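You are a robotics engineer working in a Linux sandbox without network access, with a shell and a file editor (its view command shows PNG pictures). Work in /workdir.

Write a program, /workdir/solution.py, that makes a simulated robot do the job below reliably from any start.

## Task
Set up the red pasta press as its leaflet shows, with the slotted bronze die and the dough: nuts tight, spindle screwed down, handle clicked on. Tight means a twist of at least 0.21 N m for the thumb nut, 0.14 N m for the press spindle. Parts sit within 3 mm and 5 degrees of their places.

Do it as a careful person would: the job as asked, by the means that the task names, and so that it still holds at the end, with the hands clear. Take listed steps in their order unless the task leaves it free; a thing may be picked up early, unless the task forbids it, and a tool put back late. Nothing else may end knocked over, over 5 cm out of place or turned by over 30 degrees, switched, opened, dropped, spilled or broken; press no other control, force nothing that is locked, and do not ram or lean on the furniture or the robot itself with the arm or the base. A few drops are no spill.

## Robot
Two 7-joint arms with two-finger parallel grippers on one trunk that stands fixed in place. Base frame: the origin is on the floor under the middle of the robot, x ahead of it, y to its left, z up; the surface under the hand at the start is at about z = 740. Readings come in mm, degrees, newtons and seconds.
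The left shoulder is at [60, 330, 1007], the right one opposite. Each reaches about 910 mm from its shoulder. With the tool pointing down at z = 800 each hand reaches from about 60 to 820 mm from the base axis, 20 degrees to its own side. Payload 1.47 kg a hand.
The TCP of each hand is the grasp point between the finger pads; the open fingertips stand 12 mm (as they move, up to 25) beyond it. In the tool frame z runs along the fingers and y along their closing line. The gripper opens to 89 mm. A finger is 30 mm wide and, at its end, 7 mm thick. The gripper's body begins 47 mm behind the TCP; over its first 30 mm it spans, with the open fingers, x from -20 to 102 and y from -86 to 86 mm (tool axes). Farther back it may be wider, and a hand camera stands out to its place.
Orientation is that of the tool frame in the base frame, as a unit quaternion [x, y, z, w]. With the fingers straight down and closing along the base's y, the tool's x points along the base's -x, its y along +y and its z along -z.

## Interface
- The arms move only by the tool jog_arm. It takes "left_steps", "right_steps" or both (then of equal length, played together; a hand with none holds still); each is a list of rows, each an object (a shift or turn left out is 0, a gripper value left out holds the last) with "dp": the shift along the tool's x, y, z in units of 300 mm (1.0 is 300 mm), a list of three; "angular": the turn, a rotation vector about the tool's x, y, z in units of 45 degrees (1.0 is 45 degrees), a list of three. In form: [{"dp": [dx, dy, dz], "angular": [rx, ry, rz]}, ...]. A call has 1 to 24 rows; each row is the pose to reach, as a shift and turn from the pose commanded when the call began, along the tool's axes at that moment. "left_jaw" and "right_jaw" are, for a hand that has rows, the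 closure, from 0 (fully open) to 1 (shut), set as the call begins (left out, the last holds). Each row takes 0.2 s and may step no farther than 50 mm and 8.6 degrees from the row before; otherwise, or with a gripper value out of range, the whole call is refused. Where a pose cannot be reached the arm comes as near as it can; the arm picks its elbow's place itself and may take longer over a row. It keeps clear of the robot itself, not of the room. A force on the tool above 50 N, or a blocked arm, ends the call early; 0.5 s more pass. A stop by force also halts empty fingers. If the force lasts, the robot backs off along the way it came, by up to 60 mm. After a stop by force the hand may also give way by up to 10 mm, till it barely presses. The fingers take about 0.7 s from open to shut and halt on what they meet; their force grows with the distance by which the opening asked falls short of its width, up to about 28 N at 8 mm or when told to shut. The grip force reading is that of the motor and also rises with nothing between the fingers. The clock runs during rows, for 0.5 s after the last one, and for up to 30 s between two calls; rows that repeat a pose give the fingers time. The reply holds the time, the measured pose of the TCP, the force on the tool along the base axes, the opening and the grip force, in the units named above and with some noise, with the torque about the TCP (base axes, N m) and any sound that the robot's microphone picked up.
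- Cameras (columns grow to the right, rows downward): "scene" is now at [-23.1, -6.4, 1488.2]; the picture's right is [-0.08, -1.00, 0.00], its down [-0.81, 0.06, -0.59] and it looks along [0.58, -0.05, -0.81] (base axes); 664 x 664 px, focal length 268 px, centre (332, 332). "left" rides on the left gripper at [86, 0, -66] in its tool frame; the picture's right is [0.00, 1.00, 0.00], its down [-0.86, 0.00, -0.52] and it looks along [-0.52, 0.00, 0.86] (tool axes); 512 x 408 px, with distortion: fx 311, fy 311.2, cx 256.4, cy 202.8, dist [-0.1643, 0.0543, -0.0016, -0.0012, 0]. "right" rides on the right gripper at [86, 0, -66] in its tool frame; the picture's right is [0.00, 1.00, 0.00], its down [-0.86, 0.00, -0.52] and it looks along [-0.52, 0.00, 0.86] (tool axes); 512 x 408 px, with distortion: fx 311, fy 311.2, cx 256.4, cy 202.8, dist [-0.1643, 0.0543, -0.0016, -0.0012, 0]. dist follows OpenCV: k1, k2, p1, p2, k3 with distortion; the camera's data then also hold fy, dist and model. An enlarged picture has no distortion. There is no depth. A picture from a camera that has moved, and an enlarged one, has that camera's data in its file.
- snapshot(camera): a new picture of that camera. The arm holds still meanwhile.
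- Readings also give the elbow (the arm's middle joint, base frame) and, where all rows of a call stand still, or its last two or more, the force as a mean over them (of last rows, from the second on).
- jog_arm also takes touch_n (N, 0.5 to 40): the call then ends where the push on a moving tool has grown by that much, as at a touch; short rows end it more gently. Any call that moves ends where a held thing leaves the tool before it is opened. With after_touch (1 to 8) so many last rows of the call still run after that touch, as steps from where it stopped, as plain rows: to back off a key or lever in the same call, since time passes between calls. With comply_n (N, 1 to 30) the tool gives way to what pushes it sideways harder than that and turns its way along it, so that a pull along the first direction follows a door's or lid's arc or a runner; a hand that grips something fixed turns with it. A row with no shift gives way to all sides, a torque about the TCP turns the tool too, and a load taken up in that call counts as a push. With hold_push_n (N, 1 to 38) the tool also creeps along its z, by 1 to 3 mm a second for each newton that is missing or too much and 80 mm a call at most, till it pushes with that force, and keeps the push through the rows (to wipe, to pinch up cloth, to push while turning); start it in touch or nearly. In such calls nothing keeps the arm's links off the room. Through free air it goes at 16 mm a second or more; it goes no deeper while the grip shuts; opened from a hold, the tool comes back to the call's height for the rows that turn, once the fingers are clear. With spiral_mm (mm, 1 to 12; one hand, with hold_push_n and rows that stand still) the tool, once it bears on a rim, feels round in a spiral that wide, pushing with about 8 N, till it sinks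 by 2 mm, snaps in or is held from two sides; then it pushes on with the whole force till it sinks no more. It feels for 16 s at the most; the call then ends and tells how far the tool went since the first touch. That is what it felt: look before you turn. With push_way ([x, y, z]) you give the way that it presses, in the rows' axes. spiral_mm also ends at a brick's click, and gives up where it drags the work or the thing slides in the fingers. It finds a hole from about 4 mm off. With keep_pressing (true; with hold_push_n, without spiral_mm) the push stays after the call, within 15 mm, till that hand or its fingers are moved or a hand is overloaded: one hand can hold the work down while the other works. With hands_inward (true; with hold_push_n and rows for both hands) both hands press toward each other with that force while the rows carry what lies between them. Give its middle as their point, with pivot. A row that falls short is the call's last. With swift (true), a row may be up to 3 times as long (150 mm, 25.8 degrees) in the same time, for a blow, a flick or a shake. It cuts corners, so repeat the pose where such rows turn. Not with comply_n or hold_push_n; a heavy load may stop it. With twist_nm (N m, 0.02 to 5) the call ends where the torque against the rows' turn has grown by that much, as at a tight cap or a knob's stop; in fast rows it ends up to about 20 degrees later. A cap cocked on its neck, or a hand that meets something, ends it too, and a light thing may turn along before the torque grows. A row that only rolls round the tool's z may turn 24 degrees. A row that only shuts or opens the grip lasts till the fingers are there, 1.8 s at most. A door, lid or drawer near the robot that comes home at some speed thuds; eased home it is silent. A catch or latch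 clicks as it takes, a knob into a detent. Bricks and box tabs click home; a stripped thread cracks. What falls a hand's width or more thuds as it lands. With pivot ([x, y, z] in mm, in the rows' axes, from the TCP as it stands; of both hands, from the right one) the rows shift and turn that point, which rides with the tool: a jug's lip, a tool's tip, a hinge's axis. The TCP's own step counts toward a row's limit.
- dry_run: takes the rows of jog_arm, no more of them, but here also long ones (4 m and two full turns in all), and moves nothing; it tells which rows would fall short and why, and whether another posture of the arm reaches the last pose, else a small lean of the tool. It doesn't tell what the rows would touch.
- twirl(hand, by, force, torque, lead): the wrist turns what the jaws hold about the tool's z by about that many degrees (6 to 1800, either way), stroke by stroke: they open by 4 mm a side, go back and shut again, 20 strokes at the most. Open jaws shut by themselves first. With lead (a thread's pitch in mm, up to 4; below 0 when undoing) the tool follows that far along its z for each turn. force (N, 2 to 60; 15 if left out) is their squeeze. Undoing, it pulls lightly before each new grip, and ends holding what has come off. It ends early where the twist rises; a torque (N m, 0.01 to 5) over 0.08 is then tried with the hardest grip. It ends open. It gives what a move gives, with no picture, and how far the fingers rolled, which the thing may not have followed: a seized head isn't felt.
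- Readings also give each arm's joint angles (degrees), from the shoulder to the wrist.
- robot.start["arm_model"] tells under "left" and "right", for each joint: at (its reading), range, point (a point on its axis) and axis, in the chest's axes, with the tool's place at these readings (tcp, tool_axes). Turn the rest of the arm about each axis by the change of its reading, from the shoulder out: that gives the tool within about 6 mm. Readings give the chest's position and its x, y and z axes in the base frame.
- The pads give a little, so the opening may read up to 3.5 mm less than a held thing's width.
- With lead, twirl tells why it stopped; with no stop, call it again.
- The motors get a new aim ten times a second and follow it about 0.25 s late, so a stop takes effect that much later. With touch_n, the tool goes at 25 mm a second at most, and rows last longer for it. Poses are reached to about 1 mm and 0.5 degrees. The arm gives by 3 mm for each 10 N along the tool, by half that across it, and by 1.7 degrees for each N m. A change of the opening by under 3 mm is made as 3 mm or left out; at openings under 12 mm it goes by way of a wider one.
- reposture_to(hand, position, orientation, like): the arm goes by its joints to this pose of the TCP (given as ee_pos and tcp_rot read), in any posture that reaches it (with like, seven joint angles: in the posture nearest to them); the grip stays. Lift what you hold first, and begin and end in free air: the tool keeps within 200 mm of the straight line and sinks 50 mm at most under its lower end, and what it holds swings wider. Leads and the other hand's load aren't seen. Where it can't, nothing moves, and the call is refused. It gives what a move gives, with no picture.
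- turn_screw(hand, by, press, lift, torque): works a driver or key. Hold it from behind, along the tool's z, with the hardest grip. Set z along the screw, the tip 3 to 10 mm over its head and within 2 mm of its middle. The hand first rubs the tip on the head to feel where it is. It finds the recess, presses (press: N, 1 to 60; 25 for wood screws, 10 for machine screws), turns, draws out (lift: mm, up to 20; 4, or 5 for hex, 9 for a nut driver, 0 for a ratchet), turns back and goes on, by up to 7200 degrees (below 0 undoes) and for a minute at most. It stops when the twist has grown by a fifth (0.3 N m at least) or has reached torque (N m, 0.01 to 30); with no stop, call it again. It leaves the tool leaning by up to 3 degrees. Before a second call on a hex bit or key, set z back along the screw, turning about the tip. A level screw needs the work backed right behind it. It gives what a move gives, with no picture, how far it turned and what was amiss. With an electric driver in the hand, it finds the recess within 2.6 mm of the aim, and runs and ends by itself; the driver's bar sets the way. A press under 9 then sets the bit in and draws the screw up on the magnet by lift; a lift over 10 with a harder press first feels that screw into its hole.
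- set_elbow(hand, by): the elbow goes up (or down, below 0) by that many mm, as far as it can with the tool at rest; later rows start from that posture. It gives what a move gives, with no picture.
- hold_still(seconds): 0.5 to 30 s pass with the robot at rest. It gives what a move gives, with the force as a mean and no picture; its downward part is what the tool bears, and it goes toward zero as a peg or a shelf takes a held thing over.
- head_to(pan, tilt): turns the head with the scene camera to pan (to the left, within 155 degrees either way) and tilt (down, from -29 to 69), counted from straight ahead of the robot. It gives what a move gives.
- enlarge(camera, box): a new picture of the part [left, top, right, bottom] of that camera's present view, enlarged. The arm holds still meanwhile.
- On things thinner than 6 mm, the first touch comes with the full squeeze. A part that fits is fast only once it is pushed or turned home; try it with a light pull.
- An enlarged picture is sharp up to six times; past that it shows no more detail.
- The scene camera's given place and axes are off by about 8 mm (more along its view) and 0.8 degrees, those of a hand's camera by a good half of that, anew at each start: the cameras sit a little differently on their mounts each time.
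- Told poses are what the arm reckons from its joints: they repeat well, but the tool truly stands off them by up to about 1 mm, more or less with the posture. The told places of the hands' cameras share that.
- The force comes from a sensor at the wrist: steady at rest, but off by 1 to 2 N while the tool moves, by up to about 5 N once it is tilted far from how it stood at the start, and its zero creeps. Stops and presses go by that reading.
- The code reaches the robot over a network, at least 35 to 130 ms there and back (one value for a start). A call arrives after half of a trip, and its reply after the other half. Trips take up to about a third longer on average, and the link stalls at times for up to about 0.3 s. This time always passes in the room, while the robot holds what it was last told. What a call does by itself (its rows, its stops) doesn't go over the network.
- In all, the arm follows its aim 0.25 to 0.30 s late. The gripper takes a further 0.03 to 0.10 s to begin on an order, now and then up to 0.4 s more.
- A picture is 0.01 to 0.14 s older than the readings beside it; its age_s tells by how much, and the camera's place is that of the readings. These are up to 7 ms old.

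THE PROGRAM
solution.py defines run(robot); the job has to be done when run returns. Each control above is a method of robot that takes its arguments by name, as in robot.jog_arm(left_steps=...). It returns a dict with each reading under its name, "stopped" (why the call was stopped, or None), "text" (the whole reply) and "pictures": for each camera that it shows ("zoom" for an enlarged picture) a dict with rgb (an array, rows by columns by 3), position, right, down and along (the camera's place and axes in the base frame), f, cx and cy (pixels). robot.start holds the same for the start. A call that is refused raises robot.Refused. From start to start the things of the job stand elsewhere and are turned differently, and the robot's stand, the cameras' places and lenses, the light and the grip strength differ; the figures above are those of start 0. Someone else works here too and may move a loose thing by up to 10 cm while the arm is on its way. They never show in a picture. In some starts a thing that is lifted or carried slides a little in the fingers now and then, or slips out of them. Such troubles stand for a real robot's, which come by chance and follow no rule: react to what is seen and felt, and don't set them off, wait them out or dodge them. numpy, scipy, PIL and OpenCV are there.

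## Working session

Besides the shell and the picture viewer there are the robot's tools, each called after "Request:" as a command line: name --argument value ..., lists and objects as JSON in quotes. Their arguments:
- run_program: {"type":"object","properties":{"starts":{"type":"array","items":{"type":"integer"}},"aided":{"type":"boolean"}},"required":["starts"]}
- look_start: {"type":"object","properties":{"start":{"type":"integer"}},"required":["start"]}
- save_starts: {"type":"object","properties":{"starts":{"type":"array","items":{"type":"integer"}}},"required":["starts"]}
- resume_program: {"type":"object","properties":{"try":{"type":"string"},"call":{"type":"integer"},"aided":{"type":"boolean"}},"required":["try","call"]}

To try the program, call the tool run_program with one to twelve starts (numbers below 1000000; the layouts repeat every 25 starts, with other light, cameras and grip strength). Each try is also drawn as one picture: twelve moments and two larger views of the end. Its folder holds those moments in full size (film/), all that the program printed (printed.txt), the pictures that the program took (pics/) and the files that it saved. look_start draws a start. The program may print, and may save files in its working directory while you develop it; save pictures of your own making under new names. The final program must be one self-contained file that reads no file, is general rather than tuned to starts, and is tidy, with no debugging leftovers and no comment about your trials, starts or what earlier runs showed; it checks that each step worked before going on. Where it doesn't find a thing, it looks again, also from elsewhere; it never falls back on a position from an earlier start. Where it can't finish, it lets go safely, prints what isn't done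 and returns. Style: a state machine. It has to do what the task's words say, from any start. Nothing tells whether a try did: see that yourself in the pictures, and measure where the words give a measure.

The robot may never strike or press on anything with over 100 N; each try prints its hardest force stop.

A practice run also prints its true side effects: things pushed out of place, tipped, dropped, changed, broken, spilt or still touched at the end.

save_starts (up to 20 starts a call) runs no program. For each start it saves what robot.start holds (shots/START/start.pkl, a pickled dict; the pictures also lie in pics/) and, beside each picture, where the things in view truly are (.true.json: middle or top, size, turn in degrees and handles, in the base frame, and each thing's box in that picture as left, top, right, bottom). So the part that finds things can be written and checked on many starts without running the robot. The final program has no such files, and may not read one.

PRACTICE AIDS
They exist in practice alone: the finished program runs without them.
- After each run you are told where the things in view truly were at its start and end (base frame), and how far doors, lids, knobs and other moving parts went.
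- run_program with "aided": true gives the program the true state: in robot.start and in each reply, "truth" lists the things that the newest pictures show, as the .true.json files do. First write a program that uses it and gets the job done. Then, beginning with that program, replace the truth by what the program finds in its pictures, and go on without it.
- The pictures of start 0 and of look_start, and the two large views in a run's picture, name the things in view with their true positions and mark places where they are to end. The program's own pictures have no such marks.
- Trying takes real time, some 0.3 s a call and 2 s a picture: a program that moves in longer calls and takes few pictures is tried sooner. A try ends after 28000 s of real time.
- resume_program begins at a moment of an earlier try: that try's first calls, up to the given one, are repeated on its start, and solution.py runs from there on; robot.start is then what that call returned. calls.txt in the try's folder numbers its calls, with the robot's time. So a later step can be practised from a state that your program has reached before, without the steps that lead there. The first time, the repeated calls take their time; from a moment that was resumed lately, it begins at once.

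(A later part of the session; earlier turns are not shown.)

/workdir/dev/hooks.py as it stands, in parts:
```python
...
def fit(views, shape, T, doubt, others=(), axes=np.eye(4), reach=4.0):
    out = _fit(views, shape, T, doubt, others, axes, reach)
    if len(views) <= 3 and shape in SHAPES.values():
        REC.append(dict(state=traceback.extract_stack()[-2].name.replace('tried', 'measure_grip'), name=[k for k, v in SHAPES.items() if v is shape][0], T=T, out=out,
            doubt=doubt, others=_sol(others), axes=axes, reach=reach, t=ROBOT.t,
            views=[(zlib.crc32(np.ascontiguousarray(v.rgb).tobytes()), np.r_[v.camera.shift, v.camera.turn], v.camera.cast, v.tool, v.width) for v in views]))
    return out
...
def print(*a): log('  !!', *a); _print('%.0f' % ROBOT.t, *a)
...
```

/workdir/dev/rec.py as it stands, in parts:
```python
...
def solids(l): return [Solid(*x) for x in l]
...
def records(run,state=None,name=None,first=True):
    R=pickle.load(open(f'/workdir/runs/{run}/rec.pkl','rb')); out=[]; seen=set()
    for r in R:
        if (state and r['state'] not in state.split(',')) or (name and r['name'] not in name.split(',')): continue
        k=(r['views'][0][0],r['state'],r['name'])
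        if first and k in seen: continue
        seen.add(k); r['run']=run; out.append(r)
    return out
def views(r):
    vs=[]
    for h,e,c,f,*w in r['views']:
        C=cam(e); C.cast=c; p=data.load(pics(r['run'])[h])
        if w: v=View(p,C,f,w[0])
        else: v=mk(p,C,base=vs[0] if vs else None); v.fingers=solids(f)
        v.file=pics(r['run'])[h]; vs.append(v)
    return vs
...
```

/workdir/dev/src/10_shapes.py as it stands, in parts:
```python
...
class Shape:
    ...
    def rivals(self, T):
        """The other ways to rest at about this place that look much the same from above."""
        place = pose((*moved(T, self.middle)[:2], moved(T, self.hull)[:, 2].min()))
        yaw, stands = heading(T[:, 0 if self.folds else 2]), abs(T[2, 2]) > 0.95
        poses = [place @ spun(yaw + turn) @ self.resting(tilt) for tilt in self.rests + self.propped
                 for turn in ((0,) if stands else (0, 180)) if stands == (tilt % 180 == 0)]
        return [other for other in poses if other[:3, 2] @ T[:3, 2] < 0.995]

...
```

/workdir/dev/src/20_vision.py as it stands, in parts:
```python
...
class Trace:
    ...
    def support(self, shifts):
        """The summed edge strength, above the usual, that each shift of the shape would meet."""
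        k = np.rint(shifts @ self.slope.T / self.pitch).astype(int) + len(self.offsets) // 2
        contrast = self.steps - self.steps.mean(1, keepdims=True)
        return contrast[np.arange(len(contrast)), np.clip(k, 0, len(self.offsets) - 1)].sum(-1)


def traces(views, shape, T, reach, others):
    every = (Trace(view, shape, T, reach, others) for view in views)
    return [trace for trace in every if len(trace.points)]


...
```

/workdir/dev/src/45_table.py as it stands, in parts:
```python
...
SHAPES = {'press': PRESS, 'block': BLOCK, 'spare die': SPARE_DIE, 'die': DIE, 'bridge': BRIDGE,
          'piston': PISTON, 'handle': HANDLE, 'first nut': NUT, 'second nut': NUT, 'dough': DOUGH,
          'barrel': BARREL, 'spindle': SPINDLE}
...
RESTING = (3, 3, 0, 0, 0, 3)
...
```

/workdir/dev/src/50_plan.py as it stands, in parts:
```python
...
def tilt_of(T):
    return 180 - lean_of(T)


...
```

View /tmp/m.png

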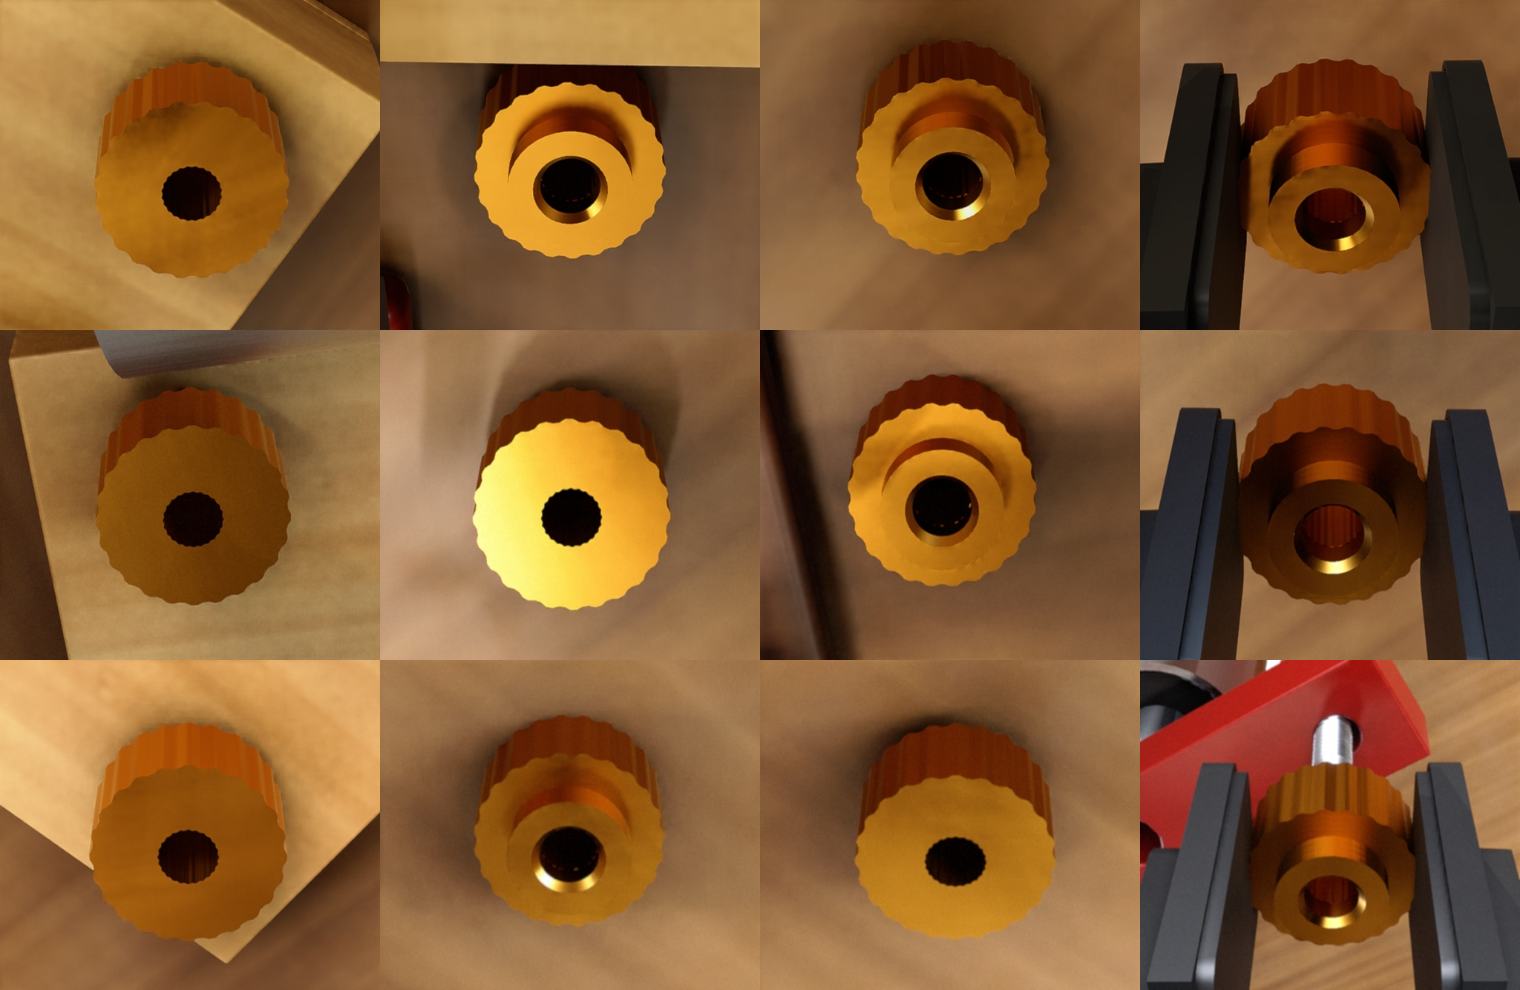

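```bash
cd /workdir/dev; export OMP_NUM_THREADS=1; cat > t57.py <<'E'
from rec import *
import os
def tot(vs,sh,T,o):
    f=traces(vs,sh,T,6.0,list(o)); return sum(t.support(np.zeros(3)) for t in f), sum(len(t.points) for t in f)
rows=collections.defaultdict(list)
for run in sorted(os.listdir('/workdir/runs')):
    if run[:3] not in ('029','030','031','032','033','034') or not os.path.exists(f'/workdir/runs/{run}/rec.pkl'): continue
    for r in records(run,'fetch','first nut,second nut,piston,barrel,handle,spindle'):
        sh=SHAPES[r['name']]; vs=views(r); o=solids(r['others'])
        T=fit(vs,sh,r['T'],RESTING,o,reach=6.); s,n=tot(vs[1:],sh,T,o)
        if s/(n+20)<.08: continue
        rv=[tot(vs[1:],sh,fit(vs,sh,X,RESTING,o,reach=6.),o) for X in sh.rivals(r['T'])]
        if not rv: continue
        s2,n2=max(rv)
        rows[r['name'].split()[-1],round(tilt_of(T),-1)].append((round(s2/s,2),round(s2/(n2+20)/(s/(n+20)),2),run[1:3]+'_'+run[9:],round(r['t'])))
for k,v in sorted(rows.items()):
    v=sorted(v,reverse=True); print(k,len(v),'median',v[len(v)//2][:2]); print('    ',*[f'{a:.2f}/{b:.2f}({c}@{d})' for a,b,c,d in v[:12]])
E
python3 t57.py
```

```text
('barrel', np.float64(0.0)) 34 median (np.float32(0.19), np.float32(0.24))
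     0.37/0.46(34_80@461) 0.28/0.36(33_57@155) 0.27/0.34(34_85@277) 0.27/0.34(31_37@259) 0.26/0.33(31_36@281) 0.25/0.33(32_51@276) 0.25/0.32(33_55@192) 0.25/0.32(32_56@142) 0.25/0.32(32_55@183) 0.24/0.31(31_28@247) 0.24/0.29(33_59@265) 0.23/0.29(29_31@1223)
('barrel', np.float64(90.0)) 10 median (np.float32(0.39), np.float32(0.36))
     0.46/0.56(30_27@1432) 0.43/0.36(34_82@598) 0.42/0.38(31_26@458) 0.42/0.35(34_82@480) 0.40/0.37(31_26@337) 0.39/0.36(33_51@450) 0.29/0.32(34_82@736) 0.27/0.30(31_29@311) 0.27/0.25(29_27@1241) 0.16/0.18(31_26@584)
('barrel', np.float64(100.0)) 1 median (np.float32(0.05), np.float32(0.07))
     0.05/0.07(34_79@622)
('handle', np.float64(0.0)) 28 median (np.float32(0.7), np.float32(0.74))
     0.88/0.91(32_58@1302) 0.80/0.85(34_80@1866) 0.79/0.80(32_37@1189) 0.78/0.81(31_28@1854) 0.78/0.80(31_28@1804) 0.76/0.77(31_36@1907) 0.75/0.79(32_55@1484) 0.75/0.76(33_50@1337) 0.74/0.77(34_82@2120) 0.74/0.77(33_55@1200) 0.74/0.76(31_26@1944) 0.73/0.76(33_51@1997)
('handle', np.float64(90.0)) 2 median (np.float32(0.43), np.float32(0.48))
     0.54/0.52(29_26@1373) 0.43/0.48(29_26@1685)
('handle', np.float64(180.0)) 1 median (np.float32(0.47), np.float32(0.47))
     0.47/0.47(29_26@1517)
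('nut', np.float64(0.0)) 83 median (np.float32(0.42), np.float32(0.3))
     1.73/1.16(34_82@1347) 1.69/1.17(34_79@1224) 1.68/1.34(34_85@962) 1.61/1.14(34_77@1475) 1.56/1.08(34_79@1108) 1.54/1.09(34_77@1162) 1.53/1.08(34_77@1784) 1.49/1.06(34_75@1796) 1.45/1.02(34_75@1478) 1.40/0.97(34_79@1544) 1.29/0.89(34_77@852) 0.76/0.45(29_27@378)
('nut', np.float64(90.0)) 7 median (np.float32(0.7), np.float32(0.69))
     0.80/0.60(31_28@1075) 0.79/0.97(31_26@1218) 0.72/0.48(34_82@1593) 0.70/0.69(34_82@1458) 0.69/0.45(30_27@1885) 0.63/0.42(31_26@1359) 0.48/0.32(31_28@1208)
('nut', np.float64(180.0)) 1 median (np.float32(0.76), np.float32(1.26))
     0.76/1.26(34_85@1062)
('piston', np.float64(0.0)) 34 median (np.float32(0.25), np.float32(0.34))
     0.35/0.45(32_55@491) 0.30/0.40(30_27@1522) 0.30/0.39(34_82@872) 0.30/0.39(34_80@785) 0.29/0.38(32_37@208) 0.29/0.38(31_37@330) 0.29/0.37(31_26@717) 0.28/0.38(34_77@350) 0.27/0.36(32_56@214) 0.27/0.36(32_55@378) 0.27/0.35(33_55@282) 0.27/0.35(32_51@362)
('piston', np.float64(120.0)) 6 median (np.float32(0.53), np.float32(0.51))
     1.82/1.80(29_26@756) 1.04/1.04(29_31@600) 0.97/0.89(29_26@938) 0.53/0.51(29_31@748) 0.53/0.47(33_51@793) 0.35/0.35(29_26@1087)
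('piston', np.float64(150.0)) 2 median (np.float32(0.6), np.float32(0.56))
     1.40/0.97(29_26@894) 0.60/0.56(29_31@556)
('spindle', np.float64(80.0)) 45 median (np.float32(0.64), np.float32(0.66))
     2.20/1.87(29_26@2174) 2.16/1.78(29_26@1936) 2.13/1.76(29_26@2054) 0.88/0.79(32_51@1268) 0.73/0.70(33_59@1113) 0.73/0.50(32_37@964) 0.72/0.74(33_51@1729) 0.72/0.50(31_29@1477) 0.70/0.47(33_57@1010) 0.69/0.70(32_55@1218) 0.69/0.68(32_51@1387) 0.69/0.53(31_36@1682)
('spindle', np.float64(90.0)) 4 median (np.float32(0.63), np.float32(0.62))
     0.77/0.76(31_26@121) 0.71/0.68(33_51@108) 0.63/0.62(32_51@109) 0.59/0.57(33_51@225)
```

```bash
cd /workdir/runs; grep -h DROP 034*/log.txt; echo == 80; grep -v "stroke" 034_start80/log.txt | cut -c1-180 | awk '/DROP die/{p=1} /plan piston/{exit} p{print}' | grep -v "found [^d]\|pull\|carry\|untwist\|^[0-9]"; echo == 75;  grep -v "stroke" 034_start75/log.txt | cut -c1-180 | awk '/DROP piston/{p=1} /DROP first/{exit} p{print}' | grep -v "found [^pb]\|found block\|pull\|carry\|untwist\|^[0-9]\|rival"; echo == 82; grep -v "stroke" 034_start82/log.txt | cut -c1-220 | awk '/DROP handle/{p=1} p{print}' | grep -v "found [^h]\|pull\|carry\|untwist"
```

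```text
  DROP die [549.54, 37.33, 865.7] 0.12
  DROP piston [475.13, 146.46, 848.3] 0.0
  DROP first nut [585.74, -72.5, 978.23] 2.7
  DROP barrel [709.86, 256.26, 808.5] 0.41
  DROP first nut [576.7, -35.59, 978.0] 0.26
  DROP die [688.4, -10.0, 882.11] 1.27
  DROP barrel [569.87, -10.62, 853.5] 0.33
  DROP first nut [545.65, 50.83, 978.68] 0.44
  DROP die [459.56, -76.23, 841.0] 0.12
  DROP handle [697.51, -234.17, 1023.5] 0.67
  DROP barrel [519.76, -58.51, 953.91] 0.5
  DROP second nut [637.99, -118.96, 977.9] 0.16
  DROP handle [687.72, -146.44, 1022.5] 2.48
  DROP die [571.66, 182.77, 808.4] 0.0
  DROP dough [415.65, 158.28, 933.8] 0.0
  DROP second nut [622.34, -43.61, 978.3] 0.31
== 80
  DROP die [459.56, -76.23, 841.0] 0.12
  !! die: left the tool (hook)
  in press 0.0 [-1.61, 0.73, -7.23] [0.08, 0.07, 0.99]
  found die 0.22 [451.1, -85.54, 749.0] [0.0, 0.0, 1.0] 0.22 [0.22]
  found dough 0.25 [571.55, 96.32, 765.0] [0.0, -0.0, 1.0] 0.25 [0.26]
   plan die left seat cost 0.0 0.01 1.67 w 50 66 66 [451.0, -86.0, 770.0, -0.0, 0.0, 131.0] [639.0, -60.0, 844.0, 0.0, 0.0, 120.0]
   look 0.02 [5.85, 3.29, 0.0] [0.0, 0.0, -0.0]
  !! die: it is not where it was
  in press 0.0 [-0.22, 1.39, 0.2] [0.02, -0.01, 1.0]
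  found die 0.22 [410.81, -40.16, 749.0] [0.0, 0.0, 1.0] 0.22 [0.22]
  found dough 0.27 [571.54, 96.37, 765.0] [0.0, -0.0, 1.0] 0.27 [0.27]
   plan die left seat cost 0.17 0.01 1.67 w 50 66 66 [411.0, -40.0, 770.0, -0.0, 0.0, 131.0] [639.0, -60.0, 844.0, 0.0, 0.0, 120.0]
   look 0.39 [0.64, 0.79, 0.0] [0.0, 0.0, 0.0]
   grasp 0.93 w 48.8 27.9 [0.3, 0.1, 0.4]
   in hand 0.28 0.28 [-0.01, 0.71, -0.0] [0.06, -0.15, 0.0] w 48.8 [-0.2, 0.4, -2.1]
   seat (0, 0) [0.42, 0.48]
   touch 0.3 [-0.3, -0.8, 0.7]
   check 0.34 [0.34, 0.78, 0.0] -0.0
   plan barrel left seat cost 0.0 0.01 0.81 w 49 65 65 [707.0, 76.0, 799.0, -0.0, -0.0, 161.0] [639.0, -59.0, 881.0, 0.0, 0.0, 130.0]
   look 0.26 [0.94, 0.53, 0.0] [-0.0, -0.0, 0.01]
   rival 0.12 180.0
   grasp 1.26 w 48.4 27.9 [-0.6, 0.9, 2.3]
   in hand 0.25 0.25 [0.49, -0.2, 0.0] [-0.0, 0.76, 0.0] w 48.4 [-0.1, 0.3, -2.4]
   seat (0, 0) [0.54, 0.01]
   touch 0.59 [-0.2, -0.3, 0.7]
   check 0.26 [0.6, -0.28, 0.0] 0.0
   plan dough right seat cost 0.0 0.0 0.02 w 39 55 55 [572.0, 96.0, 796.0, 0.0, 0.0, 221.0] [640.0, -59.0, 924.0, -0.0, 0.0, 210.0]
   look 0.36 [0.19, -0.39, 0.0] [0.0, 0.0, 0.0]
   grasp 0.72 w 35.1 3.0 [0.7, -0.1, 1.7]
   false alarm 33.9
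   seat (0, 0) [-0.43, -0.4]
   touch 0.0 [-0.1, -0.1, 0.0]
   check 0.0 [0.0, 0.0, 0.0] 0.0
  !! dough: it does not seem to sit right
  in press 0.01 [1.3, 1.36, 37.81] [-0.04, -0.06, 1.0]
  found dough 0.25 [577.26, 98.11, 765.0] [-0.0, -0.0, 1.0] 0.25 [0.25]
   plan dough right seat cost 0.0 0.0 0.02 w 39 55 55 [577.0, 98.0, 796.0, 0.0, -0.0, 221.0] [640.0, -59.0, 924.0, -0.0, 0.0, 210.0]
   look 0.37 [0.13, 0.1, 0.0] [0.0, 0.0, 0.0]
   grasp 0.7 w 34.7 2.0 [0.9, 0.0, 0.5]
   seat (0, 0) [-0.2, -0.34]
   touch -0.2 [0.2, 0.0, -0.2]
   check 0.06 [0.0, 0.0, 0.0] 0.0
  !! dough: it does not seem to sit right
  in press 0.09 [0.12, 0.59, -0.7] [-0.01, -0.05, 1.0]
== 75
  DROP piston [475.13, 146.46, 848.3] 0.0
  !! piston: left the tool (hook)
  in press 0.09 [-0.3, -0.38, 14.33] [-0.01, -0.01, -1.0]
  found bridge 0.23 [376.13, -6.1, 747.0] [0.0, -0.0, 1.0] 0.23 [0.23, 0.11, 0.1]
  !! piston: no hand can get at it
  in press 0.05 [-0.18, -0.47, 3.43] [0.01, -0.02, 1.0]
  found bridge 0.23 [376.21, -6.01, 747.0] [-0.0, -0.0, 1.0] 0.23 [0.23, 0.11, 0.09]
  found piston 0.24 [472.93, 138.58, 754.0] [-0.0, 0.0, 1.0] 0.24 [0.03, 0.25]
   plan piston left seat cost 0.56 0.02 0.01 w 20 36 36 [473.0, 139.0, 785.0, -0.0, -0.0, 150.0] [640.0, 40.0, 927.0, 0.0, 0.0, 150.0]
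   look 0.38 [-1.1, 0.41, 0.0] [0.0, -0.0, -0.0]
   grasp 0.87 w 19.6 28.2 [-0.2, 0.5, -0.9]
   in hand 0.28 0.28 [-0.08, 0.57, -0.0] [0.01, 0.29, -0.0] w 19.6 [-0.4, 0.4, -1.6]
   seat (0, 0) [-0.14, -0.04]
   touch 0.4 [-0.1, 0.7, -0.1]
   check 0.26 [-0.08, -0.74, 0.0] -0.0
   plan bridge left seat cost 0.0 0.23 0.21 w 28 44 44 [376.0, -6.0, 767.0, 0.0, -0.0, 204.0] [640.0, 40.0, 942.0, 0.0, 0.0, 90.0]
   look 0.36 [-0.53, -0.38, -0.0] [0.0, -0.0, -0.01]
   grasp 0.6 w 28.0 27.8 [-0.1, 0.4, -0.7]
   text: ['t: 604.5', "left joints allow a turn about the tool's z of: [290.0, -100.0]", 'stopped in row 9 (left hand): the held thing left the tool; the commanded pose is now the 
  !! bridge: stopped in row 9 (left hand): the held thing left the tool; the commanded pose is now the measured one
  in press 0.01 [9.23, 11.19, -0.3] [0.07, 0.01, 1.0]
  found bridge 0.22 [378.3, -15.9, 754.0] [-0.28, 0.96, 0.0] 0.22 [0.21, 0.22, 0.1]
   plan bridge right put_down cost 3.0 0.5 2.81 w 14 30 30 [378.0, -16.0, 783.0, 0.0, 0.0, 376.0] [441.0, 16.0, 777.0, -35.0, -20.0, 210.0]
   look 0.31 [1.32, 0.53, -0.0] [-0.0, 0.0, -0.01]
   grasp 0.58 w 14.0 27.6 [0.7, 0.8, 0.4]
   in hand 0.3 0.3 [0.06, -0.21, 0.0] [-0.01, 0.58, 0.05] w 14.0 [2.5, 1.5, -0.8]
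  in press 0.02 [8.3, 10.31, -1.89] [-0.03, 0.02, 1.0]
  found bridge 0.23 [446.64, 5.79, 747.0] [0.0, -0.0, 1.0] 0.23 [0.23, 0.11, 0.09]
   plan bridge left seat cost 0.0 0.23 0.21 w 28 44 44 [447.0, 6.0, 767.0, 0.0, 0.0, 210.0] [640.0, 40.0, 942.0, 0.0, 0.0, 90.0]
   look 0.39 [-0.46, -0.24, -0.0] [0.0, -0.0, 0.02]
   grasp 0.4 w 0.0 22.6 [-0.8, 0.5, -1.1]
  !! bridge: the fingers did not shut on it
  in press 0.01 [8.7, -10.52, -10.51] [-0.06, 0.02, 1.0]
  found bridge 0.23 [507.44, -18.46, 747.0] [-0.0, -0.0, 1.0] 0.23 [0.23, 0.11]
   plan bridge left seat cost 0.17 0.23 0.21 w 28 44 44 [507.0, -18.0, 767.0, 0.0, -0.0, 211.0] [640.0, 40.0, 942.0, 0.0, 0.0, 90.0]
   look 0.37 [0.06, -0.04, -0.0] [0.0, -0.0, 0.11]
   grasp 0.24 w 28.0 28.3 [-0.6, 0.6, -1.2]
   in hand 0.24 0.31 [-0.17, 0.08, 2.29] [-0.0, 0.02, 0.09] w 28.0 [-0.7, 0.7, -2.5]
   seat (0, 0) [-0.18, -0.29]
   touch 17.01 [-0.2, 0.8, -0.4]
   press 14.61 [0.5, 2.2, 0.2]
   press 11.71 [0.1, 1.0, 0.0]
   press 9.31 [0.6, 2.5, 0.4]
   press 7.11 [0.4, 3.1, 0.7]
   press 4.41 [0.0, 1.2, -0.1]
   press 1.71 [0.4, 0.0, 0.0]
   press 0.11 [0.2, 0.1, 0.4]
   check 0.32 [-0.01, -0.44, -0.0] -0.02
   plan first nut left seat cost 0.0 0.01 0.0 w 28 44 44 [565.0, -137.0, 793.0, 0.0, 0.0, 141.0] [640.0, 95.0, 964.0, 0.0, 0.0, 90.0]
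   look 0.45 [0.11, 0.81, -0.0] [-0.0, -0.0, 0.0]
   grasp 0.29 w 27.6 28.1 [-0.2, 0.4, -1.2]
== 82
  DROP handle [687.72, -146.44, 1022.5] 2.48
  !! handle: left the tool (hook)
2134.9 recover handle  [call 895]
2136.1 survey handle  [call 896]
  in press 0.05 [-2.93, -0.55, 1.42] [-0.05, -0.01, 1.0]
  found handle 0.08 [759.17, -86.31, 752.71] [1.0, 0.03, 0.0] 0.08 [0.03, 0.07, 0.0, 0.0]
2202.5 make_room handle  [call 930]
2202.5 choose handle  [call 930]
  !! handle: no hand can get at it
2202.5 recover handle  [call 930]
2233.8 survey handle  [call 931]
  in press 0.06 [4.27, 2.69, 4.5] [0.03, -0.01, 1.0]
  found handle 0.06 [756.53, -21.81, 752.71] [1.0, 0.02, 0.0] 0.06 [-0.0, 0.0, 0.0, 0.05]
2297.0 make_room handle  [call 964]
2297.0 choose handle  [call 964]
2297.0 search handle  [call 964]
  found handle 0.14 [188.39, -363.7, 752.71] [-1.0, 0.0, -0.0] 0.14 [0.02, 0.15, 0.14, 0.14]
2353.1 choose handle  [call 982]
   plan handle right put_down cost 4.45 1.64 3.46 w 18 34 34 [176.0, -332.0, 772.0, -0.0, -20.0, 450.0] [418.0, 14.0, 777.0, -48.0, 0.0, 180.0]
2353.1 fetch handle  [call 982]
   text: ['t: 2375.8', "right hand out of reach, approached as far as the arm can: row 16 (row 16: the arm would meet the robot's body; short by 11.0 mm and 2.0 degrees)", "right joints allow a turn about the tool's z of
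  !! handle: the arm fell short
2375.8 recover handle  [call 983]
2377.0 survey handle  [call 984]
  in press 0.06 [-1.92, 0.25, -1.33] [0.07, -0.01, 1.0]
  found handle 0.07 [759.43, -90.02, 752.71] [1.0, 0.03, 0.0] 0.07 [0.02, 0.07, 0.06, 0.06]
2443.2 make_room handle  [call 1017]
2443.2 choose handle  [call 1017]
  !! handle: no hand can get at it
2443.2 give_up handle  [call 1017]
  !! Not done: handle
```

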